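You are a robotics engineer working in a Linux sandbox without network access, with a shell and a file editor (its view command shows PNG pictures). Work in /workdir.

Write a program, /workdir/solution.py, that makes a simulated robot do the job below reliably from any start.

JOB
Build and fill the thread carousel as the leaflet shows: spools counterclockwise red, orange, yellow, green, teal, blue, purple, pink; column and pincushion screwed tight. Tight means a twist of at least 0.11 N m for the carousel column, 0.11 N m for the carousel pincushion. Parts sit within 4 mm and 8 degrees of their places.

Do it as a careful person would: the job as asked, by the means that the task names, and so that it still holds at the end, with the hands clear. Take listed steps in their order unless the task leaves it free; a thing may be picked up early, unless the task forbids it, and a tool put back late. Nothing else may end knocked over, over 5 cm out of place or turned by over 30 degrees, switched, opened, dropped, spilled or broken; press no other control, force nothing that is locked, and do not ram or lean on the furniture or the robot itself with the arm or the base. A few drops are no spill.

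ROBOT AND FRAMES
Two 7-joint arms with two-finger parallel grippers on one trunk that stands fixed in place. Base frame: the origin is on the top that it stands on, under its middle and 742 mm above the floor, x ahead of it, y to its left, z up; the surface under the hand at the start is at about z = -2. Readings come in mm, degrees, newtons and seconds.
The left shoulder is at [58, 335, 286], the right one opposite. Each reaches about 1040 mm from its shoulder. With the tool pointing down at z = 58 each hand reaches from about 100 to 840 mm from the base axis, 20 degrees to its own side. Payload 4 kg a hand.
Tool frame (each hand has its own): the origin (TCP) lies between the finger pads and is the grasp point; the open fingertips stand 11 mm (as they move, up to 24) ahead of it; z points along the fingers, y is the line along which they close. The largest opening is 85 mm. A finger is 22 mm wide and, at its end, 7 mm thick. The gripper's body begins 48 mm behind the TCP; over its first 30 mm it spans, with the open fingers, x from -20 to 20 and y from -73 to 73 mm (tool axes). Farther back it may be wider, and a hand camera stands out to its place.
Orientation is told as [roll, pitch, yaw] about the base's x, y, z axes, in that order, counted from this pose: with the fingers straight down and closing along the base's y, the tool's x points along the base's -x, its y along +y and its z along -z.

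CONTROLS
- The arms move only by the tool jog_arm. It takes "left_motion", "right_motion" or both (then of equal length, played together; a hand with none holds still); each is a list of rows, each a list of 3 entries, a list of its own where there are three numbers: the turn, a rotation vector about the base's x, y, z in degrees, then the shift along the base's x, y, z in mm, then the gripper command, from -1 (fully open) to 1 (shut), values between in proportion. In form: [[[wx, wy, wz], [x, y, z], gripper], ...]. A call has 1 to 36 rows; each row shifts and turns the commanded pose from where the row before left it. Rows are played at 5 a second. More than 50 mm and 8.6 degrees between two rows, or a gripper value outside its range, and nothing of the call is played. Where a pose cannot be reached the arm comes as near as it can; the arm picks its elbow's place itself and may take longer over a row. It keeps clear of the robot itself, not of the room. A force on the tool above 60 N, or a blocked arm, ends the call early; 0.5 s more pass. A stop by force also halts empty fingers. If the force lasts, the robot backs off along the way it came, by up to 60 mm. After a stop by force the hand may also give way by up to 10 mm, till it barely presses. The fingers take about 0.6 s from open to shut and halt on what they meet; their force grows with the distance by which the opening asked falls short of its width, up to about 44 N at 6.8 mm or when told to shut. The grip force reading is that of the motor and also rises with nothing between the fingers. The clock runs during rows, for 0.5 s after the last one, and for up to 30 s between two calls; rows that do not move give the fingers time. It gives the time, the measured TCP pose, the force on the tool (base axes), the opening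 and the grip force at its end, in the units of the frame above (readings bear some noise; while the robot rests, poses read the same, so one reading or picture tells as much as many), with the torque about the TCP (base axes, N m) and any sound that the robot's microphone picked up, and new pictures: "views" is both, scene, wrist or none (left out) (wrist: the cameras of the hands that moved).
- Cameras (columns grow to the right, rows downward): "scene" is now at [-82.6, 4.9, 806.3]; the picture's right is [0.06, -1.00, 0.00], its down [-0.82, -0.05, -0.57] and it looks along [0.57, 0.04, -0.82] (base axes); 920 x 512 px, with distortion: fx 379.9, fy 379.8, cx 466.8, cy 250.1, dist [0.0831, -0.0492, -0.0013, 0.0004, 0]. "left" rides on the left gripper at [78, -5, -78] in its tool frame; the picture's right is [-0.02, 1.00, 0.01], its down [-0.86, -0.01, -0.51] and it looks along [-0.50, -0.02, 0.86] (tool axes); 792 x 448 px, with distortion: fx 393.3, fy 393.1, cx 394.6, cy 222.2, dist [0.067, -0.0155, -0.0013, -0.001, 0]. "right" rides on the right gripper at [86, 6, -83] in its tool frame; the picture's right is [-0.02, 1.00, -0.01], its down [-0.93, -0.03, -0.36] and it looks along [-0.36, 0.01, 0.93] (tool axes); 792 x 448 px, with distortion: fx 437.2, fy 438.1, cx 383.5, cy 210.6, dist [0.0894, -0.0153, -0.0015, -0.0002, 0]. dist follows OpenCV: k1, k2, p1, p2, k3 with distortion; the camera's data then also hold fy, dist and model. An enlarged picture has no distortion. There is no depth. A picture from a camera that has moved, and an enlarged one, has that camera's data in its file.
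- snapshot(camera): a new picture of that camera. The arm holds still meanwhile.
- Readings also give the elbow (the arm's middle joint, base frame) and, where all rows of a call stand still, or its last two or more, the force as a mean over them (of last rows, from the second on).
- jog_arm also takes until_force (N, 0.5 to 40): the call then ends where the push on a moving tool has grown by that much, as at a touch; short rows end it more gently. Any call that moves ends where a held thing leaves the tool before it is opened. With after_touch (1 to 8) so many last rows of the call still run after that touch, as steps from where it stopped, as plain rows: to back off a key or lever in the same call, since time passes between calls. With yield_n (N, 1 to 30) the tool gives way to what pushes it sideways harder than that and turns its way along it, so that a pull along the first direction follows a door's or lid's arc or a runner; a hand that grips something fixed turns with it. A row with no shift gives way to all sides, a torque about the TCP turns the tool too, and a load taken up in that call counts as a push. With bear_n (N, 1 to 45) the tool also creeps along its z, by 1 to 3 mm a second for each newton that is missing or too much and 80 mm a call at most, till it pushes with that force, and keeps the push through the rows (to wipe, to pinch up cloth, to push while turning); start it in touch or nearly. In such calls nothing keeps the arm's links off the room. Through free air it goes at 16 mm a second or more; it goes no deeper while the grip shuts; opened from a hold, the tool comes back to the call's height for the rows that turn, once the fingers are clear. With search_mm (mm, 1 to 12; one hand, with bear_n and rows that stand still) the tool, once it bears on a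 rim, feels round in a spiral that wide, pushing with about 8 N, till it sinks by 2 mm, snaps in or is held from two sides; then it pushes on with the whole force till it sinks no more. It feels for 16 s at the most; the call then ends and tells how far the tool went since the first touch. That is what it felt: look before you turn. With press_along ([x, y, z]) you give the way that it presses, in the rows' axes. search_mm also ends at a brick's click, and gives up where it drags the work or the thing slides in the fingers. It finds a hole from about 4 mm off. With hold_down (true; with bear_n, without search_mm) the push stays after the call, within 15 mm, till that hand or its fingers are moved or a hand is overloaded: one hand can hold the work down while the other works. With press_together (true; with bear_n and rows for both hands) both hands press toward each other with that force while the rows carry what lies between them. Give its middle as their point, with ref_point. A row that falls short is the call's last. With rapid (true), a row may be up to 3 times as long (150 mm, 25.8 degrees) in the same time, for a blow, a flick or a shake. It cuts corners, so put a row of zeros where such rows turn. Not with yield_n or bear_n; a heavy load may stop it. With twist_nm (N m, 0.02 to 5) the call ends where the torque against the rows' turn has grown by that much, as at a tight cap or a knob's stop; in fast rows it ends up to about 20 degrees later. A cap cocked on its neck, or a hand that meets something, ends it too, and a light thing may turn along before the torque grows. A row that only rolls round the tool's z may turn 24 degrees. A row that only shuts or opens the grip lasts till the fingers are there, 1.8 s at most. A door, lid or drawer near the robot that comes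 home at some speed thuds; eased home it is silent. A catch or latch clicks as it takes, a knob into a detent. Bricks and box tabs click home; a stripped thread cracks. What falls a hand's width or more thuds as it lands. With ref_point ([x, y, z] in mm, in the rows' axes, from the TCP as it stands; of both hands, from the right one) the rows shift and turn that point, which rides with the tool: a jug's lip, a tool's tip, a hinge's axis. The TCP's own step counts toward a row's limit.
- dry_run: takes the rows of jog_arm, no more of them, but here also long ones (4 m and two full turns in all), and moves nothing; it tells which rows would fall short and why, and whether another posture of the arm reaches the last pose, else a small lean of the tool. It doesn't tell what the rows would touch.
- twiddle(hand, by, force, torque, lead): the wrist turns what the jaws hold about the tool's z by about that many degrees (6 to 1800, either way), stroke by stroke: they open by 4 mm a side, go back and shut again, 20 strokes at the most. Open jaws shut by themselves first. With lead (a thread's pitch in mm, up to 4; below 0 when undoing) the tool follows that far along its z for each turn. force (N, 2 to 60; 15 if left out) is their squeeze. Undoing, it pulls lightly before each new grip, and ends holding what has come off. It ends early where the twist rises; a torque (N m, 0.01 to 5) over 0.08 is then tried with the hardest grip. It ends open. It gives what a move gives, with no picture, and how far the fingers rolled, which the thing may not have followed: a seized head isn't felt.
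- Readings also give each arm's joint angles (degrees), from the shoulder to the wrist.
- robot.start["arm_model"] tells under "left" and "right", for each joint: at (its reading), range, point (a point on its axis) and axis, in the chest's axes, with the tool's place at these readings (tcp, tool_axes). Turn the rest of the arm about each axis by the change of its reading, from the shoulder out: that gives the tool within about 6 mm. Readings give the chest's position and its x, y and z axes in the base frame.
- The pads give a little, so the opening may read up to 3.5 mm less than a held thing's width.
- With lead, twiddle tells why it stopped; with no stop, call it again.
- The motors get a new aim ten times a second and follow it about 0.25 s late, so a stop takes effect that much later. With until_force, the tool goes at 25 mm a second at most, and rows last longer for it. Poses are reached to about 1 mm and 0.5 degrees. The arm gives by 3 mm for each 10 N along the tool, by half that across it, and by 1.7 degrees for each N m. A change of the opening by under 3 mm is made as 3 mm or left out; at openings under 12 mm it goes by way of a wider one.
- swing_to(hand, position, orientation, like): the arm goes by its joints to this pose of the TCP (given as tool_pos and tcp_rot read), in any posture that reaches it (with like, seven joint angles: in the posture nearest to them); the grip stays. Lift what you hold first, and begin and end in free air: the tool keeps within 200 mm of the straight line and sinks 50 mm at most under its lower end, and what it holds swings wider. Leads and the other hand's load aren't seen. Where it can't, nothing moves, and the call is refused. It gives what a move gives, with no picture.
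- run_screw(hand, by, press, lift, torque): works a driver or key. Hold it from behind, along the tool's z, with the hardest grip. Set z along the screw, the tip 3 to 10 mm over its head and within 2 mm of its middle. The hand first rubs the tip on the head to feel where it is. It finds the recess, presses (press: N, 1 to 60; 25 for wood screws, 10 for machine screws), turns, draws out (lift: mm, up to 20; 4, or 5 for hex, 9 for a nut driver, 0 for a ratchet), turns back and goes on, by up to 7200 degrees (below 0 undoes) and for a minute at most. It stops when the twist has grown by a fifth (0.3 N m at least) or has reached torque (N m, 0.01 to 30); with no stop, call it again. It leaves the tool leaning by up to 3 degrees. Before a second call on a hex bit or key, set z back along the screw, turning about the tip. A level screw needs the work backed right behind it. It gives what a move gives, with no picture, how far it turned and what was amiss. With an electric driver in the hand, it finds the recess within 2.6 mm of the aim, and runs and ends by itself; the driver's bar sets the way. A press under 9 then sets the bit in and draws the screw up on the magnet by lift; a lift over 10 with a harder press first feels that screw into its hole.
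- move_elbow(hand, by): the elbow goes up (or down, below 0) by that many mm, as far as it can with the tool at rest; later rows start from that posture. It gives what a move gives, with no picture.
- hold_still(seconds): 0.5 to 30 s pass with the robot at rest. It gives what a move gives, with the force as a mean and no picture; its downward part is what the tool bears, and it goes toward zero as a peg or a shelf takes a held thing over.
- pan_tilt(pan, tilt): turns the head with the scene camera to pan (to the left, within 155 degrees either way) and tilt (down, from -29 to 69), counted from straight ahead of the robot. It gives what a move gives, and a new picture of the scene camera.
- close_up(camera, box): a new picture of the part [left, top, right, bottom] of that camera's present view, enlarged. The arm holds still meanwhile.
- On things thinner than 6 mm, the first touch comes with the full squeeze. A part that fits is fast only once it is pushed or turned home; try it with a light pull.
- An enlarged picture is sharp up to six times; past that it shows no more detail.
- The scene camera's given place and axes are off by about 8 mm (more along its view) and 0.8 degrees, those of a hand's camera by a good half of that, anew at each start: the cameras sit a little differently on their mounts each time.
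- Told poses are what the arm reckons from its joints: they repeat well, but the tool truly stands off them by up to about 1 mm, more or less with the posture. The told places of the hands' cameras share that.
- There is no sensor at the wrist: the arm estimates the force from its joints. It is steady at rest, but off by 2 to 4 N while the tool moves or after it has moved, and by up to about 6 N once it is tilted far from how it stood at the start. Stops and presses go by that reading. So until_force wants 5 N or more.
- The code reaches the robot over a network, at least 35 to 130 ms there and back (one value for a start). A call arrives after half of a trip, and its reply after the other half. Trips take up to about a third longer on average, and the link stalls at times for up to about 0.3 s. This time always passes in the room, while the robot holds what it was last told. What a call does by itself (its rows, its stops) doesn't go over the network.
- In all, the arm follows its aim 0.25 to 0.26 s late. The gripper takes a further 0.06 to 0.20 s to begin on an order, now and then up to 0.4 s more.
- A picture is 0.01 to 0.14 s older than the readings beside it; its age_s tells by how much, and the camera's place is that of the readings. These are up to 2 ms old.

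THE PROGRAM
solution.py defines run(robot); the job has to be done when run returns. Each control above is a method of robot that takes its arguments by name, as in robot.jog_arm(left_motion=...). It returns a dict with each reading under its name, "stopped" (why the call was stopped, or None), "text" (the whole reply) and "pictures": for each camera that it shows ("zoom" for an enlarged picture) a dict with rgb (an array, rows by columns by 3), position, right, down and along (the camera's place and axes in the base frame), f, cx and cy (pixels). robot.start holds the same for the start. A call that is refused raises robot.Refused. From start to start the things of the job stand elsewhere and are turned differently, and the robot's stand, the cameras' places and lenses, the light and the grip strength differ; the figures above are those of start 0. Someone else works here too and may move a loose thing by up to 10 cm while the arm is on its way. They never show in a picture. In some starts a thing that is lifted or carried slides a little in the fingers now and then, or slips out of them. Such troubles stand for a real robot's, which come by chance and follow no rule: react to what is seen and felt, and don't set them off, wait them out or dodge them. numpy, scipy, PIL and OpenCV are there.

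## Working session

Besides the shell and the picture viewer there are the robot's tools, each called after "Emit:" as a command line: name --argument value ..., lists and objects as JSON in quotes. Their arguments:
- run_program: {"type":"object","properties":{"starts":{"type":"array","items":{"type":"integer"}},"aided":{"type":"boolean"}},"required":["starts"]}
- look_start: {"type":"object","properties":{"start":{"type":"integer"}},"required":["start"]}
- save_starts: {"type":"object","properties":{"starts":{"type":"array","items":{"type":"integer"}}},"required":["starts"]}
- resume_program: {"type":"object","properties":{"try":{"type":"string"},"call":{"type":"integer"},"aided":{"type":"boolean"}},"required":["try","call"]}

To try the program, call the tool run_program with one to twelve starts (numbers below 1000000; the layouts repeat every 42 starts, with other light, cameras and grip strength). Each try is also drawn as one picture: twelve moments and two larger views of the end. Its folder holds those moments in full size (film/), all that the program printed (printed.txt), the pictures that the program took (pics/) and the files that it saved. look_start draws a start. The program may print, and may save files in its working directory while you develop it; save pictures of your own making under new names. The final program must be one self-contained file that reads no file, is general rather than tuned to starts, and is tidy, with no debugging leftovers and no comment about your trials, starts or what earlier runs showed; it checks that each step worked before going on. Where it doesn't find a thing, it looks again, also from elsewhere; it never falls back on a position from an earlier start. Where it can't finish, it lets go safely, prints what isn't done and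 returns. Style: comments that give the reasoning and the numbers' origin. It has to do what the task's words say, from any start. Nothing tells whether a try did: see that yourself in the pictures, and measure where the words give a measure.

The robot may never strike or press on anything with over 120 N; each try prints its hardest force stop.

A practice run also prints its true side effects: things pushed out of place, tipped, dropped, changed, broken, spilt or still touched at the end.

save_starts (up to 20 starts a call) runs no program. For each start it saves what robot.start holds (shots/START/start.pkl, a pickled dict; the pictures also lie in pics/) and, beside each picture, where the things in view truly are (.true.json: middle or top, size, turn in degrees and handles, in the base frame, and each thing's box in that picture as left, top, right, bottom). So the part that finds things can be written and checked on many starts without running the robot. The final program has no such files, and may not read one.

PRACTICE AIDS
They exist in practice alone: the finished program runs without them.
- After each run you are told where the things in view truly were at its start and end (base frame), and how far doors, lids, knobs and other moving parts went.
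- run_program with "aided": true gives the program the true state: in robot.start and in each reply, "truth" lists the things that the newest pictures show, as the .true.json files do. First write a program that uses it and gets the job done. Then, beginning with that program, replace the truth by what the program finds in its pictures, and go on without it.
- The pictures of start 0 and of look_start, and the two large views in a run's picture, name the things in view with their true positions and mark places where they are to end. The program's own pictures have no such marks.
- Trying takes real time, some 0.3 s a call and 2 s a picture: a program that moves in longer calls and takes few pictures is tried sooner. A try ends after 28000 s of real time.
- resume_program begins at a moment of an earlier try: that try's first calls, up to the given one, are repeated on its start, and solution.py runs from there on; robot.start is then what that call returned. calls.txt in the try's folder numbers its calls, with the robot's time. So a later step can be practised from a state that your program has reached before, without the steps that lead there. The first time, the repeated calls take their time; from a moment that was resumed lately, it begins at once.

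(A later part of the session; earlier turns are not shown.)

```bash
cd /workdir && cat src/40_robot*
```

```text
# ---------------------------------------------------------------- the robot

class Trouble(Exception):
    """A step did not work out; the job takes stock and tries again."""


DOWN = np.diag([-1.0, 1.0, -1.0])         # the tool's axes at roll = pitch = yaw = 0
UPPER_ARM, FOREARM, HAND = 421, 314, 310  # mm between the joints, from robot.start["arm_model"]
HOME_JOINTS = [-27, 11, 0, 95, 0, 74, 27]   # either arm at its home pose, with the elbow up
WIDEST, EMPTY = 85.0, 4.0                 # the full opening, and one that is under any part's width
PITCH = 1.25                              # mm; both threads are M8
TIGHT, TIGHTEN = 0.11, 0.2                # N m: what the job asks, and that with twice the reading's noise
TOUCH = 9.0                               # N; the force reading wanders by up to 4 N in a move
# Points on the axes of the head's post and the arms' feet, and how far the robot keeps its hands from them.
POSTS = np.array([[(x, y, z) for z in range(0, 700, 35)] for x, y in ((-20, 0), (60, 330), (60, -330))])
POST_RADIUS = 62.0


def attitude(yaw, back=UP):
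    """The tool's axes at this yaw, with the wrist in the direction `back` from the fingers."""
    return turn(swing(UP, back)) @ turn(UP * yaw) @ DOWN


def lean_and_yaw(R):
    lean = swing(UP, -R[:, 2])
    return lean, bearing((turn(-lean) @ R @ DOWN)[:, 0])


def tip_reach(opening):
    """How far the fingertips stand ahead of the TCP: they swing on 57.5 mm links, from 11 to 24 mm."""
    return np.sqrt(57.5 ** 2 - (opening / 2 - 5.7) ** 2) - 33.0


def finger_boxes(opening):
    """Both fingers as boxes (low and high corner, tool frame): the pad, then its rib and links in steps."""
    inner, tip = opening / 2, tip_reach(opening)
    steps = [(11, 8, 0, 38), (8, 15, 4, 14), (11, 21, 14, 25), (14, 27, 25, 36), (20, 33, 36, 55)]
    boxes = [[(-x, inner, tip - far), (x, inner + thick, tip - near)] for x, thick, near, far in steps]
    boxes = np.array(boxes + [[(-20, 8, -95), (20, 75, tip - 55)]], float)
    mirrored = boxes.copy()
    mirrored[:, :, 1] = -boxes[:, ::-1, 1]
    return np.concatenate([boxes, mirrored])


# The palm, the gripper's body, the wrist, and the housings on its two sides, each with some mm to spare.
HAND_BOXES = np.array([[(-20, -40, -64), (20, 40, -48)], [(-40, -45, -140), (40, 45, -62)],
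                       [(-52, -52, -360), (52, 52, -125)], [(-74, -24, -140), (-35, 24, -80)],
                       [(30, -50, -178), (90, 50, -128)]], float)


def corners(boxes):
    choice = np.array(list(itertools.product((0, 1), repeat=3)))
    return np.reshape(boxes, (-1, 2, 3))[:, choice, [0, 1, 2]].reshape(-1, 3)


class Camera:
    """Takes enlarged pictures. `error` leads from its told pose to its true one."""

    def __init__(self, robot, name):
        self.robot, self.name = robot, name
        self.lens = robot.start["pictures"][name]
        self.size = np.array(self.lens["rgb"].shape[1::-1])
        self.told = camera_pose(self.lens)
        self.error = Pose()

    def shoot(self, points):
        """A picture just wide enough for these points, enlarged six times at most."""
        q = (self.told @ self.error).into(points)
        flat = np.clip(q[:, :2] / np.maximum(q[:, 2:], 1.0), -1.3, 1.3)
        r2 = np.minimum((flat ** 2).sum(1, keepdims=True), 1.5)
        k1, k2 = self.lens["dist"][:2]
        pixels = flat * (1 + k1 * r2 + k2 * r2 ** 2) * self.lens["f"] + [self.lens["cx"], self.lens["cy"]]
        low, high = np.clip(pixels.min(0), 0, self.size), np.clip(pixels.max(0), 0, self.size)
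        half = self.size / 2 * np.clip(((high - low) / self.size).max(), 1 / 6, 1.0)
        centre = np.clip((low + high) / 2, half, self.size - half)
        box = np.r_[centre - half, centre + half].round(2).tolist()
        return Picture(self.robot.close_up(camera=self.name, box=box)["pictures"]["zoom"], self.error)


def ball(centre, radius):
    return centre + radius * unit([d for d in itertools.product((-1, 0, 1), repeat=3) if any(d)])


class Arm:
    """One arm with its gripper and camera. `aim` is the commanded pose, `tool` the measured one.
    `load` is the part in the fingers, if any, and `held` its pose in the tool frame.
    After a slip that pose is the lowest it may have, and `slack` is how much higher it may be.
    `barred` lists the poses that the arm did not get to."""

    def __init__(self, robot, side):
        self.robot, self.side = robot, side
        self.home = Pose([400, 500 if side == "left" else -500, 300], attitude(180))
        model = robot.start["arm_model"][side]
        self.shoulder = np.add(robot.start["chest position"], model["point"][1])
        self.other_arm = np.linspace(self.shoulder, self.home.p, 8)[:, :2] * [1, -1]  # parked, seen from above
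        self.hurdles = POSTS[0]  # points on the head's post and, once that has been found, on the easel's top
        self.barred = []
        self.roll_sign = np.sign(np.dot(model["axis"][6], model["tool_axes"][2]))
        self.camera = Camera(robot, side)
        self.mount, self.load, self.held, self.slack = Pose(), None, Pose(), 0.0
        self.read(robot.start)
        self.mount = self.tool.inverse() @ camera_pose(self.camera.lens)
        self.read(robot.start)
        self.aim, self.grip = self.tool, -1.0

    def read(self, reply):
        def get(name):
            return np.array(reply[f"{self.side}_{name}"], float)
        self.tool = Pose(get("tool_pos"), Rotation.from_euler("xyz", get("tcp_rot"), degrees=True).as_matrix() @ DOWN)
        self.opening, self.torque = float(get("opening")), get("torque")
        self.force = get("wrist_force") #DEV
        self.joints, self.elbow = get("joint angles"), get("elbow")
        self.camera.told = self.tool @ self.mount
        if self.load:
            self.load.pose = self.tool @ self.held
        return reply

    @property
    def eye(self):
        """The camera's true pose in the tool frame."""
        return self.mount @ self.camera.error

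    def boxes(self, opening):
        camera = [[(35, self.eye.p[1] - 20, -128), self.eye.p + [24, 20, 9]]]
        return np.concatenate([finger_boxes(opening), HAND_BOXES, camera])

    def posture(self, tool):
        """Elbow, wrist, wrist bend and wrist twist (joints 6 and 7) with the elbow straight up."""
        wrist = tool.p - HAND * tool.axis
        span = min(norm(wrist - self.shoulder), UPPER_ARM + FOREARM - 0.1)
        out = unit(wrist - self.shoulder)
        foot = (span ** 2 + UPPER_ARM ** 2 - FOREARM ** 2) / (2 * span)
        elbow = self.shoulder + foot * out + np.sqrt(max(UPPER_ARM ** 2 - foot ** 2, 0)) * unit(UP - out * out[2])
        forearm = unit(wrist - elbow)
        return elbow, wrist, angle(forearm, tool.axis), bearing(forearm @ tool.R)

    def stretch(self, tool):
        """How far the wrist is from the ends of its reach (230 and 735 mm) and from the other arm, and the
        links (46 mm in radius) from the hurdles: 1 or more is comfortable, 0 the limit."""
        elbow, wrist, _, _ = self.posture(tool)
        span = norm(wrist - self.shoulder)
        links = np.linspace([self.shoulder, elbow], [elbow, wrist], 15).reshape(-1, 1, 3)
        return min((725 - span) / 25, (span - 230) / 50, (norm(self.other_arm - wrist[:2]).min() - 150) / 40,
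                   (norm(links - self.hurdles).min() - 55) / 15)

    def drawn_in(self, tool):
        """The pose, moved level towards the shoulder as far as the arm's length asks."""
        out = tool.p - HAND * tool.axis - self.shoulder
        excess = norm(out[:2]) - np.sqrt(max(718 ** 2 - out[2] ** 2, 0))
        return tool.shifted(-unit(out * [1, 1, 0]) * max(excess, 0))

    def ease(self, tool):
        """The same for all of the arm: the wrist bends by 117 degrees at most; it and the forearm twist by 175."""
        if any(norm(tool.p - old.p) < 30 and norm(rotvec_of(tool.R @ old.R.T)) < 20 for old in self.barred):
            return 0.0
        elbow, wrist, bend, twist = self.posture(tool)
        sideways = angle(np.cross(elbow - self.shoulder, wrist - elbow), np.cross(wrist - elbow, tool.axis))
        return min(self.stretch(tool), (112 - bend) / 10, (bend - 15) / 15,
                   (160 - abs(twist)) / 25, (135 - sideways) / 25)

    def strain(self, tool):
        """Ranks poses: low for those that are comfortable and near the present one."""
        return abs(self.posture(tool)[3] - self.posture(self.aim)[3]) / 150 - min(self.ease(tool), 1.5)

    def way(self, start, end, stride=40.0):
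        """Poses from one to the other, a row apart, turning the way that the wrist allows."""
        (lean0, yaw0), (lean1, yaw1) = lean_and_yaw(start.R), lean_and_yaw(end.R)
        free = self.posture(end)[3] - self.posture(start)[3]
        free += bearing(end.p - self.shoulder) - bearing(start.p - self.shoulder)
        spin = free + wrap(yaw1 - yaw0 - free)
        # The pace swells and fades (1.4 times the mean at most); a row may turn 8.6 degrees.
        count = int(1.4 * max(norm(end.p - start.p) / stride, np.hypot(spin, 1.5 * norm(lean1 - lean0)) / 7.5)) + 1
        time = np.arange(1, count + 1) / count
        return [Pose(start.p + s * (end.p - start.p),
                     turn(lean0 + s * (lean1 - lean0)) @ turn(UP * (yaw0 + s * spin)) @ DOWN)
                for s in time - 0.4 * np.sin(2 * np.pi * time) / (2 * np.pi)]

    def play(self, poses, **options):
        """Plays the poses as rows. Tells whether they all ran, with no stop and none out of reach."""
        for first in range(0, len(poses), 36):
            chunk = poses[first:first + 36]
            rows = [[rotvec_of(b.R @ a.R.T).tolist(), (b.p - a.p).tolist(), self.grip]
                    for a, b in zip([self.aim] + chunk, chunk)]
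            reply = self.read(self.robot.jog_arm(**{f"{self.side}_motion": rows}, **options))
            self.aim = chunk[-1]
            self.check_load()
            if reply["stopped"] or "out of reach" in reply["text"]:
                self.aim = self.tool
                return False
        return True

    def take(self, part):
        self.load, self.held, self.slack = part, self.tool.inverse() @ part.pose, 0.0

    def check_load(self):
        """Fingers that close further have lost their part, or have caught it again by a slimmer place."""
        part = self.load
        if part and self.opening < (EMPTY if self.slack else width_of(part.shape, self.held) - 7):
            self.aim, self.slack = self.tool, part.shape.height / 2
            self.held = self.held.shifted(-self.slack * self.tool.R[2])
            if self.opening < EMPTY:
                self.load = None
            raise Trouble(f"the {part} slipped")

    def go(self, *targets, stride=40.0, **options):
        poses = []
        for target in targets:
            poses += self.way(poses[-1] if poses else self.aim, target, stride)
        return self.play(poses, **options)

    def move(self, *targets, stride=40.0):
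        """A move through free air, ending at rest so that pictures agree with the readings."""
        arrived = self.go(*targets, targets[-1], stride=stride)
        if arrived and norm(self.tool.p - self.aim.p) > 2.5:
            log(f"LAG {self.tool.p - self.aim.p} {self.joints}") #DEV
            arrived = self.play([self.aim] * 4)
            log(f"LAG {self.tool.p - self.aim.p} {self.force}") #DEV
        # Rows are relative, and stops reset the commanded pose, so the readings keep `aim` from drifting.
        miss = self.tool.p - self.aim.p
        self.aim = self.aim.turned(0.4 * rotvec_of(self.tool.R @ self.aim.R.T), self.aim.p).shifted(0.4 * miss)
        if not arrived or norm(miss) > 6:
            self.barred.append(targets[-1])
            raise Trouble(f"the {self.side} hand did not get to {targets[-1].p.round()}")

    def feel(self, target, slow=0.0):
        """A straight move that ends at a touch; gives how far short the tool stayed. Its first `slow` mm
        and its last few are crept, as a stop comes a quarter of a second late. By then a part
        may have slipped over the chamfer that it touched, so the move goes on as long as it gains."""
        way = unit(target.p - self.aim.p)
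        short = (target.p - self.aim.p) @ way
        for _ in range(4):
            marks = [0.0]
            while marks[-1] < short:
                marks.append(marks[-1] + (4.5 if slow <= marks[-1] < short - 7 else 1.5))
            free = self.play([target.shifted(-way * max(short - mark, 0)) for mark in marks], until_force=TOUCH)
            before, short, slow = short, (target.p - self.tool.p) @ way, 7.0
            if not free:
                self.aim = target.shifted(-way * short)
            if free or short < 2 or before - short < 2:
                break
        return short

    def trim(self, target):
        """Comes down to the target in three steps, taking out the millimetre by which the joints stick."""
        for share in (1 / 3, 1 / 2, 1):
            miss = target.p - self.tool.p
            self.play([Pose(self.aim.p + miss * [0.8, 0.8, share], target.R)])

    def jaws(self, opening):
        self.grip = float(np.clip(1 - 2 * opening / WIDEST, -1, 1))
        self.play([self.aim] * 2)

    def roll(self, degrees):
        """Turns the hand about its own axis, which takes the last joint alone."""
        count = int(abs(degrees) / 8) + 2
        self.play([self.aim.spun(degrees * i / count) for i in range(1, count + 1)])

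    def twiddle(self, degrees):
        """Screws the part in by this much at most. Tells whether it came tight on the way.
        The fingers end open and turned as they began."""
        wrist = self.joints[6]
        for _ in range(5):  # a call lasts a minute, or two and a half turns, at most
            reply = self.read(self.robot.twiddle(hand=self.side, by=min(degrees, 1800),
                                                 force=10, torque=TIGHTEN, lead=PITCH))
            degrees -= abs(reply["fingers rolled"])
            log(f"   twiddle {abs(reply['fingers rolled'])} {reply['stopped']} at {self.tool.p} j7 {self.joints[6]}", level=2) #DEV
            if reply["stopped"] or degrees < 30:
                break
        self.aim = self.tool
        self.jaws(HOLDS[self.load.shape][0] + 10)
        self.roll(self.roll_sign * (wrist - self.joints[6]))
        log(f"   wrist {wrist} {self.joints[6]}", level=2) #DEV
        return "torque" in (reply["stopped"] or "")

    def twist(self, degrees):
        """The twist that the part between the fingers withstands when they turn on it. The reading's
        offset stays put while the arm rests, so the twist is what vanishes when they let go."""
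        opening = self.opening
        self.roll(-degrees)
        self.jaws(0)
        self.roll(degrees)
        held = self.torque[2]
        self.jaws(opening)
        log(f"   twist {held - self.torque[2]:.2f}", level=2) #DEV
        return held - self.torque[2]

    def raise_elbow(self):
        """The elbow drifts sideways over many moves; up is where `posture` expects it."""
        elbow = self.posture(self.tool)[0]
        if norm(elbow - self.elbow) > 90:
            self.read(self.robot.move_elbow(hand=self.side, by=float(elbow[2] - self.elbow[2] + 5)))

    def loosen(self):
        """Takes wrist and elbow away from the ends of their joints, with the fingers staying where they are."""
        if abs(self.joints[6]) > 150:
            self.roll(-self.roll_sign * np.sign(self.joints[6]) * 40)
        self.raise_elbow()

    def unwind(self):
        """Swings to the home posture, which has all joints far from their ends. It wants free air."""
        if self.joints[5] < 0:
            # A wrist that is bent the wrong way swings back only where it is almost straight.
            straight = Pose(self.shoulder + [580, 0, 90], attitude(180, [-0.77, 0, 0.64]))
            self.swing_to(straight, self.joints.tolist())
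            self.swing_to(straight, HOME_JOINTS)
        self.swing_to(self.home, HOME_JOINTS)

    def swing_to(self, tool, like):
        orientation = Rotation.from_matrix(tool.R @ DOWN).as_euler("xyz", degrees=True).tolist()
        self.read(self.robot.swing_to(hand=self.side, position=tool.p.tolist(), orientation=orientation, like=like))
        log("SWING", self.tool.p, self.joints) #DEV
        self.aim = self.tool

    def go_home(self, *by_way_of):
        self.move(*by_way_of, self.home)
        if np.abs(self.joints - HOME_JOINTS).max() > 50:
            self.unwind()

    def view(self, point, distance, twist=0.0, back=UP):
        """The tool pose that puts the point in the middle of the picture, at that distance."""
        R = attitude(bearing(point - self.shoulder) + 180 + twist, back)
        return Pose(point - R @ self.eye.out(UP * distance), R)

    def shoot(self, points):
        picture = self.camera.shoot(points)
        for box in finger_boxes(self.opening):
            if box[0, 2] > -90:
                picture.cover(self.tool.out(corners(box + [[-0.7], [0.7]])))
        return picture
```

```bash
cd /workdir && cat src/70*
```

```text
# ---------------------------------------------------------------- the job

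# The leaflet's steps: the part, its colour, the part that it goes on, and where its foot sits on that.
STEPS = ([(RING, None, BASE, UP * 20), (LARGE, None, BASE, UP * 32)]
         + [(SPOOL, colour, LARGE, level(45 * i) * 68 + UP * 8) for i, colour in enumerate(COLOURS)]
         + [(COLUMN, None, BASE, UP * 63), (SMALL, None, COLUMN, UP * 50)]
         + [(BOBBIN, None, SMALL, level(b) * 44 + UP * 8) for b in (0, 120, 240)]
         + [(THIMBLE, None, SMALL, level(b) * 44 + UP * 8) for b in (60, 180, 300)]
         + [(COLLAR, None, COLUMN, UP * 78), (CUSHION, None, COLUMN, UP * 94)])
# How far over its seat a part's foot meets the tip of its pin.
ENTRY = {RING: 55, LARGE: 43, SPOOL: 32, COLUMN: 12, SMALL: 56, BOBBIN: 17, THIMBLE: 16, COLLAR: 28, CUSHION: 12}
SCREWED = (COLUMN, CUSHION)
THREAD = 5.5  # mm of a stud's 12 that hold; the rest is a plain lead-in


class Worker:
    """Moves the arms over the bench, and keeps what is known of it up to date."""

    def __init__(self, robot):
        self.robot = robot
        self.arms = [Arm(robot, "left"), Arm(robot, "right")]
        self.head = Camera(robot, "scene")
        self.pans = itertools.cycle((0, 25, -25, 0, 50, -50))
        self.bench = None
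        self.active = None
        self.ready = False

    def travel(self, arm, target):
        """One arm works at a time; the other waits beside the mat, out of the head's view."""
        if self.active is not arm:
            self.park()
            self.active = arm
        arm.move(*plan_route(arm, target, self.bench))

    def park(self):
        if arm := self.active:
            load = arm.load
            try:
                arm.go_home(*plan_route(arm, arm.home, self.bench))
            except Trouble:
                log("PARK", arm.joints, level=0) #DEV
                if load is not arm.load:
                    raise
                # A swing sinks 50 mm at most, so from over the easel it meets nothing.
                arm.loosen()
                arm.go(arm.aim.shifted(UP * (EASEL_HEIGHT + 130 - arm.aim.p[2])))
                arm.unwind()
            self.active = None

    def arm_for(self, point):
        """The nearer arm, unless only the other one gets over the point with ease."""
        def merit(arm):
            over = Pose(point + UP * 60, attitude(bearing(point - arm.shoulder) + 180))
            return min(arm.ease(over), 0.5), -norm(point - arm.shoulder)
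        return max(self.arms, key=merit)

    def look(self, arm, points, distance, twist=0.0, sideways=0.0, past=()):
        tool = plan_view(arm, self.bench, points.mean(0), distance, twist, sideways, past)
        if not tool:
            raise Trouble(f"the {arm.side} hand cannot look at {points.mean(0).round()}")
        self.travel(arm, tool)
        arm.raise_elbow()
        return arm.shoot(points)

    def set_bench(self, mat, easel, base):
        self.bench = Bench(mat, easel, base)
        for arm in self.arms:
            arm.hurdles = np.vstack([POSTS[0], easel.skin[easel.skin[:, 2] > EASEL_HEIGHT - 50][::6]])

    def find_bench(self):
        """Finds base, mat and easel with the head alone, turning it further each time that this is tried.
        Gives its picture of them."""
        pan = next(self.pans)
        self.head.told = camera_pose(self.robot.pan_tilt(pan=pan, tilt=55)["pictures"]["scene"])
        base = find_large(self.head.shoot(ball(level(pan) * 450, 480) * [1, 1, 0]), BASE, MAT_THICKNESS)
        if base.score < 0.4:
            raise Trouble("the base is not in view")
        base = Part(BASE, Pose(base.pose.p))
        wide = self.head.shoot(ball(base.pose.p, 520) * [1, 1, 0])
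        self.set_bench(*find_furniture(wide, base.pose), base)
        return wide

    def get_ready(self):
        """Finds the work place, and works out how the three cameras truly sit."""
        for arm in self.arms:
            arm.go_home(arm.aim.shifted(UP * max(arm.home.p[2] - arm.aim.p[2], 0)))
            log(arm.side, arm.joints) #DEV
        wide = self.find_bench()
        base = self.bench.built[0]
        discs = [Part(shape, find_large(wide, shape, base.pose.p[2]).pose) for shape in (LARGE, SMALL)]
        closer = [self.head.shoot(ball(part.middle, part.shape.reach + 15)) for part in [base] + discs]
        seen = [(picture, relocate([picture], part, 8, 20)) for picture, part in zip(closer, [base] + discs)]
        sightings, furniture = [], [self.bench.mat, self.bench.easel]
        for arm in self.arms:
            before = base.pose
            self.calibrate_hand(arm, base)
            for part in discs + furniture:
                part.pose = part.pose.shifted(base.pose.p - before.p)
            for disc, sighting in zip(discs, seen[1:]):
                if self.arm_for(disc.middle) is arm and sighting[1].score > 0.35:
                    fit = relocate([self.look(arm, ball(disc.middle, disc.shape.reach + 25), 280)], disc, 25, 8)
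                    log(disc, fit.score, sighting[1].score, fit.pose.p) #DEV
                    if fit.score > 0.35:
                        sightings.append((*sighting, fit.pose))
        # The head's camera is set right by the large parts, where the hands have seen them.
        self.head.error = calibrate([(*seen[0], base.pose)] + sightings, Pose(), 0.01)[0]
        log("head", self.head.error.p) #DEV
        wide.eye = wide.told @ self.head.error
        self.set_bench(*(find_flat(wide, part.shape, [part.pose.spun(yaw) for yaw in range(-2, 3)])
                         for part in furniture), base)
        self.ready = True

    def calibrate_hand(self, arm, base):
        """The base, seen from six sides, gives both its own place and the camera's error."""
        views = [(-90, 250, 0), (-30, 230, -0.45), (0, 320, 0), (0, 230, 0), (30, 230, 0.45), (90, 250, 0)]
        for _ in range(3):
            pictures = [self.look(arm, ball(base.pose.out(UP * 25), 95), distance, twist, sideways)
                        for twist, distance, sideways in views]
            fits = [relocate([picture], base, 35, 25) for picture in pictures]
            error, place = arm.camera.error, base.pose
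            for _ in range(2):
                good = [(picture, fit, place) for picture, fit in zip(pictures, fits) if fit.score > 0.4]
                if len(good) < 5:
                    break
                error, shift, miss = calibrate(good, error, 50.0)
                place = place.shifted(shift)
                fits = [refine([picture], BASE, place, 1.0, 0.3, 0.5) for picture in pictures]
            else:
                log(arm.side, error.p, place.p, miss) #DEV
                if miss < 0.4:
                    arm.camera.error, base.pose = error, place
                    return
            fit = relocate([self.look(arm, ball(base.middle, 200), 380)], base, 120, 10)
            base.pose = Pose(fit.pose.p) if fit.score > 0.4 else base.pose
        raise Trouble(f"the {arm.side} camera's views of the base do not agree")

    @property
    def deck(self):
        """The topmost large part of the carousel. It shows best where the axis and the pins are."""
        return [part for part in self.bench.built if part.shape.radius > 30][-1]

    def on_deck(self):
        """The deck, all that stands on it, and the round parts on its axis."""
        deck = self.deck
        return [part for part in self.bench.built if part is deck or not part.shape.period and (
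            deck.pose.into(part.pose.p)[2] > 0 or norm(deck.pose.into(part.pose.p)[:2]) < 10)]

    def seat(self, index):
        """The pose in which this step's part belongs."""
        _, _, host, offset = STEPS[index]
        return next(part for part in self.bench.built if part.shape is host).pose @ Pose(offset)

    def sight(self, pictures, span=10, maybe_hidden=False):
        """Finds the carousel anew: it may have been shifted, and its turntables spin."""
        bench, deck = self.bench, self.deck
        # The deck is fitted as one body with all that stands on it and with the spindle.
        whole = self.on_deck()
        shape = deck.shape.carrying([(part.shape, deck.pose.into(part.pose.p)) for part in whole if part is not deck])
        priors = dict(others=bench.besides(*whole), tilt=0.7, height=1.0)
        before = Pose(deck.pose.p + UP * (bench.mat.pose.p[2] - bench.built[0].pose.p[2]),
                      turn(UP * bearing(deck.pose.R[:, 0])))
        fit = locate(pictures, shape, [before], span, 1.0, **priors)
        if shape.period and fit.pin_score < 0.3:
            log(f"   pins {fit.pin_score:.2f}", level=2) #DEV
            yaws = np.arange(-shape.period / 2, shape.period / 2, 1.5)
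            spun = locate(pictures, shape, [fit.pose.spun(yaw) for yaw in yaws], 2, 1.0, **priors)
            if spun.pin_score > max(0.2, 1.4 * fit.pin_score):
                fit = spun
                fit.pose = self.count_pins(pictures, spun.pose, whole, priors["others"])
        log(f"   sight {deck} {fit.score:.2f} pins {fit.pin_score:.2f} shift {fit.pose.p - deck.pose.p} spin {wrap(bearing(fit.pose.R[:, 0]) - bearing(deck.pose.R[:, 0])):.1f} tilt {fit.pose.tilt:.1f}", level=2) #DEV
        keep_all("sight", pictures, bench, fit=(deck.shape.name, fit.pose.p, fit.pose.R)) #DEV
        if fit.score < 0.28:
            if maybe_hidden:
                return
            raise Trouble("the carousel is not where it was")
        shift, motion = fit.pose.p - deck.pose.p, fit.pose @ deck.pose.inverse()
        for part in bench.built:
            part.pose = motion @ part.pose if part in whole else part.pose.shifted(shift)

    def count_pins(self, pictures, pose, whole, others):
        """A turntable that spun may have gone on by whole pins: the least such turn with fewest loads amiss."""
        def amiss(pose):
            fits = [refine(pictures, part.shape, pose @ self.deck.pose.inverse() @ part.pose, 1.0, 1.0, 0.5, others)
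                    for part in whole]
            return sum(fit.length > 60 and fit.score < 0.25 for fit in fits)
        yaws = sorted(wrap(np.arange(0, 360, self.deck.shape.period)), key=abs)
        return min(map(pose.spun, yaws), key=amiss)

    def survey(self):
        """Finds all loose parts, in the head's pictures and in those of a hand from the other side."""
        bench = self.bench
        wanted = [step[0] for step in STEPS[len(bench.built) - 1:]]
        discs, rest = [shape for shape in wanted if shape.period], [shape for shape in wanted if not shape.period]
        bench.loose = None
        self.park()
        pictures = [self.head.shoot(cell) for cell in bench.cells()]
        wide = self.head.shoot(np.vstack(bench.cells()))
        for twist, faintest in ((0, 0.4), (70, 0.3), (-70, 0.1)):
            for cell in bench.cells():
                arm = self.arm_for(cell.mean(0))
                if arm.opening < WIDEST - 5:
                    arm.jaws(WIDEST)
                # At first the picture's long side runs along the mat.
                along = wrap(-2 * bearing((cell.mean(0) - arm.shoulder) @ bench.mat.pose.R)) / 2
                pictures.append(self.look(arm, cell, 310, along + twist))
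            check_mat(pictures[len(bench.cells()):], bench)
            # What has fallen may lie on the carousel or under its rim.
            around = ball(self.deck.pose.p * [1, 1, 0.6], 125)
            pictures += [self.look(self.arm_for(around[0]), around, 290, twist / 2 + side, sideways)
                         for side, sideways in ((-90, -0.2), (90, 0.2))]
            self.sight(pictures[-2:], maybe_hidden=True)
            found = list(find_turntables(wide, pictures, discs, bench.mat.pose.p[2]))
            found += find_parts(pictures, rest, bench, bench.built + found, faintest)
            if len(found) == len(wanted):
                break
        else:
            # Perhaps it was a close look that erred.
            bench.missed.clear()
        bench.loose = found
        for part in found:
            bench.orient(part)
        name_colours(pictures, bench)
        log("survey", len(found), "/", len(wanted), len(pictures), "; ".join(f"{p} {p.middle.round()} t{p.pose.tilt:.0f} e{evidence(p.fit):.1f}" for p in found if hasattr(p, 'fit') and (p.pose.tilt > 3 or evidence(p.fit) < .8 or bench.raised(p))), "margin", min([(round(p.margin), p.colour) for p in found if p.colour], default=0)) #DEV
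        keep_all("survey", [wide] + pictures, bench) #DEV
```

```bash
cd /workdir && cat src/80*
```

```text
class Builder(Handler):
    """Puts the carousel together. `in_hand` is the part last taken for seating, until it is seen to sit."""

    in_hand = None
    patience = 7

    @property
    def steps_done(self):
        return len(self.bench.built) - 1 if self.bench else 0

    def plan_mount(self, arm, part, seat, held):
        """The tool pose that seats a part held like this, and the opening for letting go, or None."""
        others, shape, width = self.bench.besides(part), part.shape, HOLDS[part.shape][0]
        best, most = None, -np.inf
        for yaw, play in itertools.product(range(0, 360, 10), (5, 3.5)):
            tool = Pose(seat.p, turn(UP * yaw)) @ held.inverse()
            ease = min(arm.ease(tool), arm.ease(tool.shifted(UP * (ENTRY[shape] + 15))))
            if ease > 0:
                boxes = arm.boxes(width + 2 * play)
                free = clearance(tool, boxes, others, min(7.0, self.bench.room(tool, boxes)))
                merit = free + play + 2 * min(ease, 1.5) - arm.strain(tool) / 2
                if free > 1 and merit > most:
                    best, most = (tool, width + 2 * play), merit
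        return best

    def able(self, part, seat):
        """The arms that could bring the part to this seat, the nearer one first."""
        return [arm for arm in sorted(self.arms, key=lambda arm: norm(seat.p - arm.shoulder))
                if self.plan_mount(arm, part, seat, held_straight(part.shape))]

    def straddle(self, part, higher):
        """Brings open fingers round a part on the carousel's axis, that much higher than
        where they held it at first. Gives the arm and its opening."""
        arm = self.arm_for(part.middle)
        own = self.deck.pose.inverse() @ part.pose
        self.sight([self.look(arm, ball(self.deck.middle, self.deck.shape.reach), 240, twist) for twist in (-50, 50)])
        part.pose = self.deck.pose @ own
        plan = self.plan_mount(arm, part, part.pose.shifted(UP * higher), held_straight(part.shape))
        if not plan:
            raise Trouble(f"the {part} is out of reach")
        tool, opening = plan
        arm.jaws(opening)
        self.travel(arm, tool.shifted(UP * 80))
        if arm.feel(tool) > 2.5:
            raise Trouble(f"the fingers met something on the way to the {part}")
        arm.take(part)
        return arm, opening

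    def spin_deck(self):
        """Turns the upper turntable on by its hub, which brings its far pins within reach."""
        deck = self.deck
        arm, opening = self.straddle(deck, 7)
        riders = [(part, deck.pose.inverse() @ part.pose) for part in self.on_deck()]
        arm.jaws(0)
        arm.roll(-38)
        log(f"SPIN {arm.opening} F {arm.force}") #DEV
        for part, own in riders:
            part.pose = deck.pose @ own
        self.let_go(arm, opening)

    def slip_on(self, arm, index):
        """Lowers the held part over its pin. Gives the opening for letting go."""
        part, shape = arm.load, arm.load.shape
        entry = ENTRY[shape]
        for attempt in range(4):
            plan = self.plan_mount(arm, part, self.seat(index), arm.held)
            if not plan:
                raise Trouble(f"the {arm.side} hand cannot seat the {part}")
            tool, opening = plan
            if shape.period:
                self.travel(arm, tool.shifted(UP * (entry + 12)))
            else:
                # Held a little aside, the part leaves the pin in view. One camera sees both, so its errors cancel.
                self.travel(arm, tool.shifted(UP * (entry + 15) - tool.R[:, 0] * (shape.radius + 2)))
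                self.sight([arm.shoot(ball(self.deck.middle, self.deck.shape.radius))])
            self.gauge(arm)
            upright = part.pose.turned(swing(part.pose.axis, UP), part.pose.p)
            tool = Pose(self.seat(index).p, upright.R) @ arm.held.inverse()
            self.travel(arm, tool.shifted(UP * (entry + 9)))
            arm.trim(tool.shifted(UP * (entry + 3)))
            log(f"   over {arm.tool.p - tool.p} F {arm.force}", level=2) #DEV
            # A screwed part stops where its thread begins.
            end = tool.p[2] + THREAD * (shape in SCREWED)
            arm.feel(arm.aim.shifted(UP * (end - arm.tool.p[2])), slow=7.0)
            log(f"   down {arm.tool.p - tool.p} F {arm.force}", level=2) #DEV
            # Feeling round for the hole would drag a turntable along, so a pin gets a second look first.
            if arm.tool.p[2] - end > 3 and (attempt or not STEPS[index][2].period):
                arm.play([arm.aim] * 3, bear_n=8, search_mm=3)
                arm.aim = arm.tool
                arm.feel(arm.aim.shifted(UP * (end - arm.tool.p[2])))
                log(f"SEARCH {part} {arm.tool.p - tool.p}") #DEV
            if arm.tool.p[2] - end < 3:
                return opening
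            log(f"JAM {part} {arm.tool.p[2] - end:.1f}") #DEV
            arm.move(arm.aim.shifted(UP * (tool.p[2] + entry + 10 - arm.tool.p[2])), stride=8.0)
        raise Trouble(f"the {part} does not go on")

    def is_seated(self, arm, part, index, twists=(None, 60, -60), proud=0.0):
        """Whether the part is on its seat, or at most `proud` mm over it. Looks from
        where the hand is (twist None) and if need be from elsewhere."""
        points = np.vstack([ball(self.deck.middle, self.deck.shape.radius),
                            ball(self.seat(index).out(part.shape.middle), part.shape.reach)])
        for twist in twists:
            picture = arm.shoot(points) if twist is None else self.look(arm, points, 230, twist)
            if not part.shape.period:
                self.sight([picture])
            seat = self.seat(index)
            guesses = [Pose(seat.p + UP * z, turn(UP * bearing(part.pose.R[:, 0]))) for z in {0.0, proud}]
            fit = locate([picture], part.shape, guesses, 3, 0.8, others=self.bench.built, tilt=5.0, height=2.0)
            log(f"   seated {fit.score:.2f} off {fit.pose.p - seat.p} tilt {fit.pose.tilt:.1f}", level=2) #DEV
            keep_all("seated", [picture], self.bench, fit=(part.shape.name, fit.pose.p, fit.pose.R)) #DEV
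            if fit.score > 0.3 and norm(fit.pose.p - seat.p) < 3.5 + proud and fit.pose.tilt < 6:
                part.pose = seat.spun(bearing(fit.pose.R[:, 0] @ seat.R))
                return True
        return False

    def fetch(self, index):
        """Gets a part for this step into a hand that can seat it, setting it up or passing it on as need be."""
        shape, colour, host, _ = STEPS[index]
        parts = [part for part in self.bench.loose if (part.shape, part.colour) == (shape, colour)]
        if not parts:
            raise Trouble(f"no {Part(shape, None, colour)} is in view")
        # One that has fallen onto the carousel would be in the way of its fellows.
        parts = list(filter(self.bench.raised, parts)) or parts
        for _ in range(12):
            if not (able := self.able(parts[0], self.seat(index))):
                if not host.period:
                    raise Trouble("the carousel is out of reach")
                self.spin_deck()
                continue
            chosen = self.choose(parts, able)
            if not chosen and self.make_room(parts[0]):
                continue
            if not (chosen := chosen or self.choose(parts, able, tight=True)):
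                self.bench.missed.append(parts[0])
                raise Trouble(f"the {parts[0]} is hemmed in")
            arm, part, _ = chosen
            if shape.period:
                # A turntable in the hand hides the spindle, so the hand looks at that first.
                points = ball(self.deck.middle, self.deck.shape.reach)
                self.sight([self.look(arm, points, 260, twist) for twist in (-70, 70)],
                           maybe_hidden=gap(part, self.bench.built) < 3)
            if self.pick(*chosen) and arm in able:
                return arm
            self.put_down(arm, able)
        raise Trouble(f"no hand gets the {shape.name} to its seat")

    def screw(self, arm):
        """Turns the part down its thread from where that begins, and tries how tight it is."""
        part, lowest = arm.load, arm.tool.p[2] - THREAD - 1
        for _ in range(4):
            stopped = arm.twiddle(360 * (THREAD / PITCH + 1))
            # The measured twist has to be over the mark by three times its noise. Where the pads creep
            # it reads too low; then the part is tight if it stops a second go at once.
            if any(arm.twist(degrees) > TIGHT + 0.15 for degrees in (4, 12, 22)) or stopped and arm.twiddle(60):
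                return
            # A thread that has not caught leaves the part where it was, and the fingers too low on it.
            if not stopped and arm.tool.p[2] < lowest:
                arm.move(arm.aim.shifted(UP * THREAD))
        raise Trouble(f"the {part} does not come tight")

    def screw_again(self, part, index):
        """Takes hold of a part that was left standing on its stud, and screws it tight."""
        part.pose = self.seat(index)
        arm, opening = self.straddle(part, THREAD)
        self.screw(arm)
        self.let_go(arm, opening)

    def do_step(self, index):
        if STEPS[index][0] is LARGE:
            self.clear_round_base()
        arm = self.fetch(index)
        part = self.in_hand = arm.load
        opening = self.slip_on(arm, index)
        if part.shape in SCREWED:
            checkpoint(self, "screw") #DEV
            self.screw(arm)
        self.let_go(arm, opening)
        if not self.is_seated(arm, part, index):
            raise Trouble(f"the {part} is not on its seat")
        self.tick_off(part)

    def tick_off(self, part):
        self.bench.loose.remove(part)
        self.bench.built.append(part)
        self.in_hand = None

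    def back_off(self):
        """Draws the working hand straight out of wherever it is, and parks it. Gives it if it still holds a part."""
        if arm := self.active:
            if arm.grip < 1:
                arm.load = None
            if arm.tool.p[2] < arm.home.p[2]:
                arm.go(arm.aim.shifted(75 * (UP if arm.load else -arm.aim.axis)), stride=10.0)
            self.park()
        return next((arm for arm in self.arms if arm.load), None)

    def take_stock(self, index):
        """After trouble nothing is taken for granted: frees the hand, and finds the carousel and all parts anew."""
        holder = self.back_off()
        wide = self.head.shoot(ball(self.deck.middle, 220))
        part, near = None if holder else self.in_hand, self.arm_for(self.deck.middle)
        # A turntable that got onto its spindle hides the deck under it.
        seated = part and part.shape.period and self.is_seated(near, part, index, [0])
        if not seated:
            self.sight([wide], 130, maybe_hidden=True)
        if holder:
            self.travel(holder, holder.home)
            self.put_down(holder, self.arms)
        elif part and (seated or self.is_seated(near, part, index, [0, 60], THREAD * (part.shape in SCREWED))):
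            if part.shape in SCREWED:
                self.screw_again(part, index)
            if self.is_seated(self.active, part, index, [0, 60, -60]):
                return self.tick_off(part)
        self.in_hand = None
        self.survey()

    def build(self):
        """Works through the steps. Each gets several tries."""
        failures = 0
        while self.steps_done < len(STEPS):
            try:
                if not self.ready:
                    self.get_ready()
                    self.survey()
                elif failures:
                    self.take_stock(self.steps_done)
                checkpoint(self, self.steps_done) #DEV
                if self.steps_done < len(STEPS):
                    self.do_step(self.steps_done)
                failures = 0
            except Exception as trouble:  # also a refused call, or a fit that breaks down on an odd picture
                log("TROUBLE", trouble, level=1) #DEV
                isinstance(trouble, Trouble) or log("Error", traceback.format_exc()[-600:], level=0) #DEV
                checkpoint(self, "trouble") #DEV
                failures += 1
                if failures > self.patience:
                    return self.give_up(trouble)
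        self.park()

    def empty_hand(self):
        for arm in self.arms:
            if arm.load:
                self.put_down(arm, self.arms)

    def give_up(self, reason):
        """Sets down what is in hand, takes the hands away and tells what is left to do."""
        for action in (self.back_off, self.empty_hand, self.park):
            try:
                action()
            except (Trouble, self.robot.Refused) as trouble:
                print(f"While clearing the hands: {trouble}.")
        left = [str(Part(shape, None, colour)) for shape, colour, _, _ in STEPS[self.steps_done:]]
        print(f"Stopped because {reason}. Not yet on the carousel: {', '.join(left)}.")
```

```bash
cd /workdir && cat src/75*
```

```text
SAME_PLACE = 15.0  # mm; less than any two like parts can stand apart


class Handler(Worker):
    """Takes parts up, whatever way they lie."""

    def inspect(self, arm, part):
        """A close look at a part and its neighbours: anything may have been moved since the survey."""
        bench, shape = self.bench, part.shape
        plain = part.pose.tilt < 3 and bench.off_mat(part.middle) < -shape.radius / 2 and not bench.raised(part)
        past = () if bench.raised(part) or bench.roofed(part) else bench.built
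        views = [(170 + shape.reach, 30 * side, 0.3 * side, past) for side in ([0] if plain else [-1, 1])]
        arm = next((hand for hand in (arm, *self.arms)
                    if all(plan_view(hand, bench, part.middle, *view) for view in views)), arm)
        pictures = [self.look(arm, ball(part.middle, shape.reach + 40), *view) for view in views]
        others, picture = bench.besides(part) + [bench.mat], pictures[-1]
        fit = locate(pictures[::-1], shape, [part.pose], 10, 1.0, others=others, tilt=10.0, height=2.0)
        if not shape.period:
            fit = settle(picture, pictures, shape, fit.pose, bench, others)
            if not plain or evidence(fit) < 0.6:
                bare = [view.without(bench.besides(part)) for view in pictures]
                anew = identify(bare[-1], picture.project(part.middle), part.lowest, bare, [shape], bench, others)
                if norm(anew.pose.out(shape.middle) - part.middle) < SAME_PLACE:
                    fit = max(fit, anew, key=evidence)
        log(f"inspect {part} {fit.score:.2f} moved {fit.pose.out(shape.middle) - part.middle} tilt {fit.pose.tilt:.0f}", level=2) #DEV
        keep_all(f"inspect {part}", pictures, bench, fit=(shape.name, fit.pose.p, fit.pose.R)) #DEV
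        # In the hand's shadow a faint fit will do, if it is on the spot.
        moved = norm(fit.pose.out(shape.middle) - part.middle)
        if not (moved < SAME_PLACE and evidence(fit) > 0.2 or moved < 2.5 and fit.score > 0.28):
            bench.missed.append(part)
            raise Trouble(f"the {part} is not where it was")
        before, part.pose = part.pose, fit.pose
        bench.orient(part, before)

    def choose(self, parts, able, tight=False):
        """The arm, the part and the grasp that cost least and stand a close look, or None.
        An arm that is not among the `able` ones would have to pass the part on."""
        parts = [part for part in parts if tight or not self.bench.roofed(part)]
        for _ in range(3):
            pairs = [(max(grasp[0], 12 * (arm not in able)) + 1.5 * (arm is not self.active)
                      + norm(part.middle - arm.shoulder) / 150, arm, part) for part in parts for arm in self.arms
                     if (grasp := plan_grasp(arm, part, self.bench, self.bench.besides(part), tight))]
            if not pairs:
                break
            _, arm, part = min(pairs, key=lambda pair: pair[0])
            self.inspect(arm, part)
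            if grasp := plan_grasp(arm, part, self.bench, self.bench.besides(part), tight):
                return arm, part, grasp
        return None

    def pick(self, arm, part, grasp):
        """Takes the part and lifts it. Tells whether it is held along its axis."""
        bench, shape = self.bench, part.shape
        _, tool, opening = grasp
        arm.jaws(opening)
        back = tip_reach(opening) - tool.into(part.skin)[:, 2].min() + 14
        self.travel(arm, tool.shifted(-back * tool.axis))
        # A last look, from just above it.
        picture = arm.shoot(ball(part.middle, shape.reach + 12))
        fit = locate([picture], shape, [part.pose], 8, 0.8, others=bench.besides(part), tilt=1.0, height=0.3)
        moved = fit.pose.out(shape.middle) - part.middle
        log(f"pick {part} {arm.side} cost {grasp[0]:.1f} open {opening} score {fit.score:.2f} moved {moved}", level=2) #DEV
        keep_all(f"pick {part}", [picture], bench, fit=(shape.name, fit.pose.p, fit.pose.R)) #DEV
        if fit.score < 0.25 or norm(moved) > 4:
            raise Trouble(f"the {part} is not where it was")
        tool, part.pose = tool.shifted(moved), part.pose.shifted(moved)
        if arm.feel(tool) > 2.5:
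            log(f"   short {arm.tool.p - tool.p} F {arm.force}", level=2) #DEV
            bench.balked.append(tool)
            arm.move(arm.aim.shifted(-back * tool.axis))
            raise Trouble(f"the fingers met something on the way to the {part}")
        arm.jaws(0)
        log(f"   grip {arm.opening} at {arm.tool.p - tool.p} F {arm.force}", level=2) #DEV
        # The pads give, so the opening reads up to 3.5 mm under the width.
        if not -5.5 < arm.opening - width_of(shape, tool.inverse() @ part.pose) < 3:
            bench.balked.append(tool)
            arm.jaws(opening)
            arm.move(arm.aim.shifted(-back * tool.axis))
            raise Trouble(f"the fingers did not close on the {part}")
        arm.take(part)
        arm.move(plan_lift(arm, bench), stride=8.0)
        return angle(arm.held.axis, -UP) < 6

    def gauge(self, arm):
        """Sees how the part sits in the fingers, where it may have slid or swung."""
        part = arm.load
        picture = arm.shoot(ball(part.middle, part.shape.reach + 8))
        # The pads hold it in their middle.
        centred = part.pose.shifted(-arm.tool.R[:, 1] * arm.tool.into(part.middle)[1])
        guesses = [centred.turned(arm.tool.R[:, 1] * swung, part.middle).shifted(UP * slid)
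                   for swung in (0, -6, 6, -14, 14) for slid in (0, -3, 3, -7, -12, -18)]
        fit = refine([picture], part.shape, centred, 1.5, tilt=4.0, height=2.0)
        shifted = locate([picture], part.shape, guesses, 6, 0.7, 4, tilt=8.0, height=4.0)
        if shifted.score > 1.15 * fit.score:
            fit = shifted
        held = arm.tool.inverse() @ fit.pose
        log(f"   gauge {fit.score:.2f} foot {held.p} change {held.p - arm.held.p} lean {swing(-UP, held.axis)[:2]}", level=2) #DEV
        keep_all(f"gauge {part}", [picture], self.bench, fit=(part.shape.name, fit.pose.p, fit.pose.R), tool=(arm.tool.p, arm.tool.R)) #DEV
        if fit.score > 0.25:
            arm.held, part.pose = held, fit.pose

    def let_go(self, arm, opening):
        """Opens the fingers and draws them back until they are clear of the part."""
        part, arm.load = arm.load, None
        arm.jaws(opening)
        back = tip_reach(opening) - arm.tool.into(part.skin)[:, 2].min() + 16
        arm.move(arm.aim.shifted(-back * arm.aim.axis), stride=12.0)

    def put_down(self, arm, next_arms):
        """Sets the held part on the mat, where one of `next_arms` can take it."""
        if not arm.slack:
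            self.gauge(arm)
        tool, opening = plan_rest(arm, self.bench, next_arms)
        log(f"put down {arm.load} at {(tool @ arm.held).p} tilt {(tool @ arm.held).tilt:.0f} tool {tool.axis}") #DEV
        self.travel(arm, tool.shifted(UP * 16))
        arm.feel(tool.shifted(-UP * arm.slack))
        arm.load.pose = tool @ arm.held
        if arm.load.pose.tilt > 45:
            # Taking it the same way again would gain nothing.
            self.bench.balked.append(tool)
        log(f"   at {arm.tool.p - tool.p} F {arm.force} joints {arm.joints}", level=2) #DEV
        self.let_go(arm, opening)

    def set_aside(self, part, tight=False):
        """Moves the part to a free place. Tells whether there was room to take it."""
        if chosen := self.choose([part], self.arms, tight):
            self.pick(*chosen)
            self.put_down(chosen[0], self.arms)
        return bool(chosen)

    def clear_round_base(self):
        """What would be left under the large turntable's rim, or too close beside it, is moved out first.
        Beside the finished carousel it is the hand's body that needs the room, no longer just a finger."""
        for part in list(self.bench.loose):
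            apart = norm((part.middle - self.deck.middle)[:2]) - LARGE.radius
            needed = max(part.shape.radius + 6, 32 if part.shape in (SPOOL, COLUMN) else 50)
            if apart < needed and part.shape is not LARGE and not self.set_aside(part):
                self.make_room(part)
                if not self.set_aside(part, tight=True):
                    raise Trouble(f"the {part} is hemmed in")

    def make_room(self, part):
        """Moves what keeps the hands from this part: a loose neighbour, or else the carousel.
        Tells whether anything was moved."""
        bench = self.bench
        if not bench.roofed(part) and any(plan_grasp(arm, part, bench, bench.built) for arm in self.arms):
            neighbours = sorted(set(bench.loose) - {part}, key=lambda other: part.distance(other.skin).min())
            return any(self.set_aside(other) for other in neighbours[:3])
        if self.deck.shape.period and not bench.raised(part) and gap(part, bench.built, 70.0) < 70:
            for aside, arm in itertools.product((0, 30, -30, 60, -60, 90, -90), self.arms):
                way = level(bearing(self.deck.middle - part.middle) + aside)
                if tool := plan_shove(arm, bench, way):
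                    return self.shove(arm, tool, way)
        return False

    def shove(self, arm, tool, way):
        """Slides the carousel along the mat, or first moves what is in its way."""
        there = self.deck.middle + way * SHOVE
        for part in self.bench.loose:
            if (part.middle - there) @ way > 0 and norm((part.skin - there)[:, :2]).min() < LARGE.radius + 22:
                return self.set_aside(part)
        arm.jaws(SHOVE_OPENING)
        self.travel(arm, tool.shifted(UP * 30 - way * 10))
        if arm.feel(tool.shifted(-way * 10)) > 2.5:
            raise Trouble("the fingers met something on the way to the carousel's rim")
        # The carousel slides at about 10 N; three times that means that it has met something.
        arm.go(tool.shifted(way * SHOVE), stride=6.0, until_force=30)
        moved = way * max((arm.tool.p - tool.p) @ way, 0)
        log(f"SHOVE {moved} F {arm.force}") #DEV
        for part in self.bench.built:
            part.pose = part.pose.shifted(moved)
        arm.move(arm.aim.shifted(UP * 10 - way * 15), stride=8.0)
        self.sight([self.look(arm, ball(self.deck.middle, self.deck.shape.reach + 20), 250)], 25)
        return True
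```

```bash
cd /workdir && grep -n -i "bobbin\|TROUBLE\|JAM\|SEARCH\|SPIN" runs/042_start63/log.txt | head -40; tail -3 runs/042_start63/log.txt
```

```text
13:[63 142s]    sight base 0.66 pins 0.71 shift [-0.  -0.1 -0.4] spin -0.0 tilt 0.1
21:[73 188s]    sight base 0.71 pins 0.72 shift [ 0.1 -0.1  0.4] spin 0.0 tilt 0.0
25:[82 200s]    sight base 0.65 pins 0.66 shift [-0.3  0.3  0.1] spin -0.0 tilt 0.1
28:[85 211s] inspect bobbin 0.61 moved [-0.5 -0.3  0.1] tilt 0
29:[88 215s] pick bobbin left cost 0.0 open 35 score 0.69 moved [0.4 0.1 0.6]
32:[92 221s] put down bobbin at [658.9 323.    0.4] tilt 0 tool [ 0. -0. -1.]
34:[98 234s] inspect bobbin 0.65 moved [-0.5  0.4  0.1] tilt 0
35:[101 239s] pick bobbin left cost 0.8 open 35 score 0.68 moved [ 0.4 -0.4  0.7]
38:[105 245s] put down bobbin at [ 568.2 -142.5    0.4] tilt 0 tool [-0. -0. -1.]
47:[128 289s]    sight base 0.65 pins 0.70 shift [-0.2  0.   0.5] spin -0.0 tilt 0.1
58:[154 334s]    sight large turntable 0.54 pins 0.40 shift [0.2 0.1 0.4] spin 0.1 tilt 0.4
62:[163 345s]    sight large turntable 0.50 pins 0.42 shift [ 0.1 -0.3  0.2] spin 0.0 tilt 0.5
68:[173 363s]    sight large turntable 0.58 pins 0.55 shift [0.1 0.3 0.2] spin 0.0 tilt 0.3
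72:[182 374s]    sight large turntable 0.59 pins 0.57 shift [0.1 0.2 0. ] spin 0.7 tilt 0.4
84:[207 433s]    sight large turntable 0.60 pins 0.56 shift [-0.3  0.4  0. ] spin -0.3 tilt 0.4
88:[216 444s]    sight large turntable 0.56 pins 0.54 shift [ 0.2 -0.   0. ] spin 0.0 tilt 0.4
94:[226 460s]    sight large turntable 0.55 pins 0.54 shift [-0.1 -0.6  0.4] spin 0.0 tilt 0.2
98:[235 471s]    sight large turntable 0.55 pins 0.53 shift [-0.3  0.  -0.2] spin -0.1 tilt 0.4
104:[245 490s]    sight large turntable 0.55 pins 0.53 shift [0.2 0.1 0.2] spin -0.0 tilt 0.2
108:[254 501s]    sight large turntable 0.57 pins 0.56 shift [-0.   0.2 -0.1] spin 0.2 tilt 0.2
114:[266 528s]    sight large turntable 0.54 pins 0.49 shift [-0.2 -0.1 -0. ] spin 0.1 tilt 0.1
118:[275 539s]    sight large turntable 0.53 pins 0.54 shift [-0.4 -0.2  0. ] spin 0.6 tilt 0.2
124:[285 556s]    sight large turntable 0.56 pins 0.59 shift [ 0.1  0.2 -0.3] spin -0.1 tilt 0.2
128:[294 566s]    sight large turntable 0.55 pins 0.60 shift [ 0.1  0.2 -0. ] spin -0.0 tilt 0.2
134:[306 591s]    sight large turntable 0.58 pins 0.62 shift [ 0.4 -0.3 -0. ] spin -0.2 tilt 0.1
138:[315 602s]    sight large turntable 0.56 pins 0.60 shift [-0.5 -0.   0.2] spin 0.0 tilt 0.1
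144:[326 629s]    sight large turntable 0.50 pins 0.50 shift [ 0.2  0.2 -0.6] spin 0.1 tilt 0.3
154:[343 770s]    sight large turntable 0.52 pins 0.53 shift [ 0.   0.1 -0.6] spin -0.1 tilt 0.2
158:[353 800s]    sight large turntable 0.53 pins 0.56 shift [-0.4  0.   1.1] spin 0.0 tilt 0.0
166:[371 836s] inspect bobbin 0.57 moved [-0.4  0.4 -0.3] tilt 1
167:[374 839s] pick bobbin left cost 0.0 open 35 score 0.55 moved [ 0.3 -0.   0.6]
169:[379 849s]    sight small turntable 0.44 pins 0.35 shift [ 0.  -0.4 -0.9] spin 0.3 tilt 0.3
174:[388 859s]    sight small turntable 0.43 pins 0.21 shift [-0.1 -0.1  0. ] spin 0.7 tilt 0.2
177:[391 871s] inspect bobbin 0.64 moved [ 0.1  0.2 -0.3] tilt 0
178:[394 874s] pick bobbin right cost 0.0 open 35 score 0.65 moved [ 0.  -0.   0.5]
180:[399 883s]    sight small turntable 0.49 pins 0.32 shift [ 0.2  0.3 -0.3] spin -0.0 tilt 0.1
184:[408 893s]    sight small turntable 0.49 pins 0.32 shift [ 0.2  0.  -0.1] spin -0.3 tilt 0.1
187:[410 899s] inspect bobbin 0.60 moved [-0.2 -0.3  0.1] tilt 0
188:[413 902s] pick bobbin right cost 0.0 open 35 score 0.62 moved [-0.1 -0.2  0.3]
190:[418 912s]    sight small turntable 0.50 pins 0.46 shift [-0.1 -0.1 -0.1] spin -0.1 tilt 0.2
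[532 1212s]    sight small turntable 0.45 pins 0.38 shift [-0.5 -0.1 -0. ] spin -3.6 tilt 0.2
[532 1212s]    seated 0.51 off [ 0.5 -0.1  1.2] tilt 0.4
[533 1218s] END 20 of 20
```

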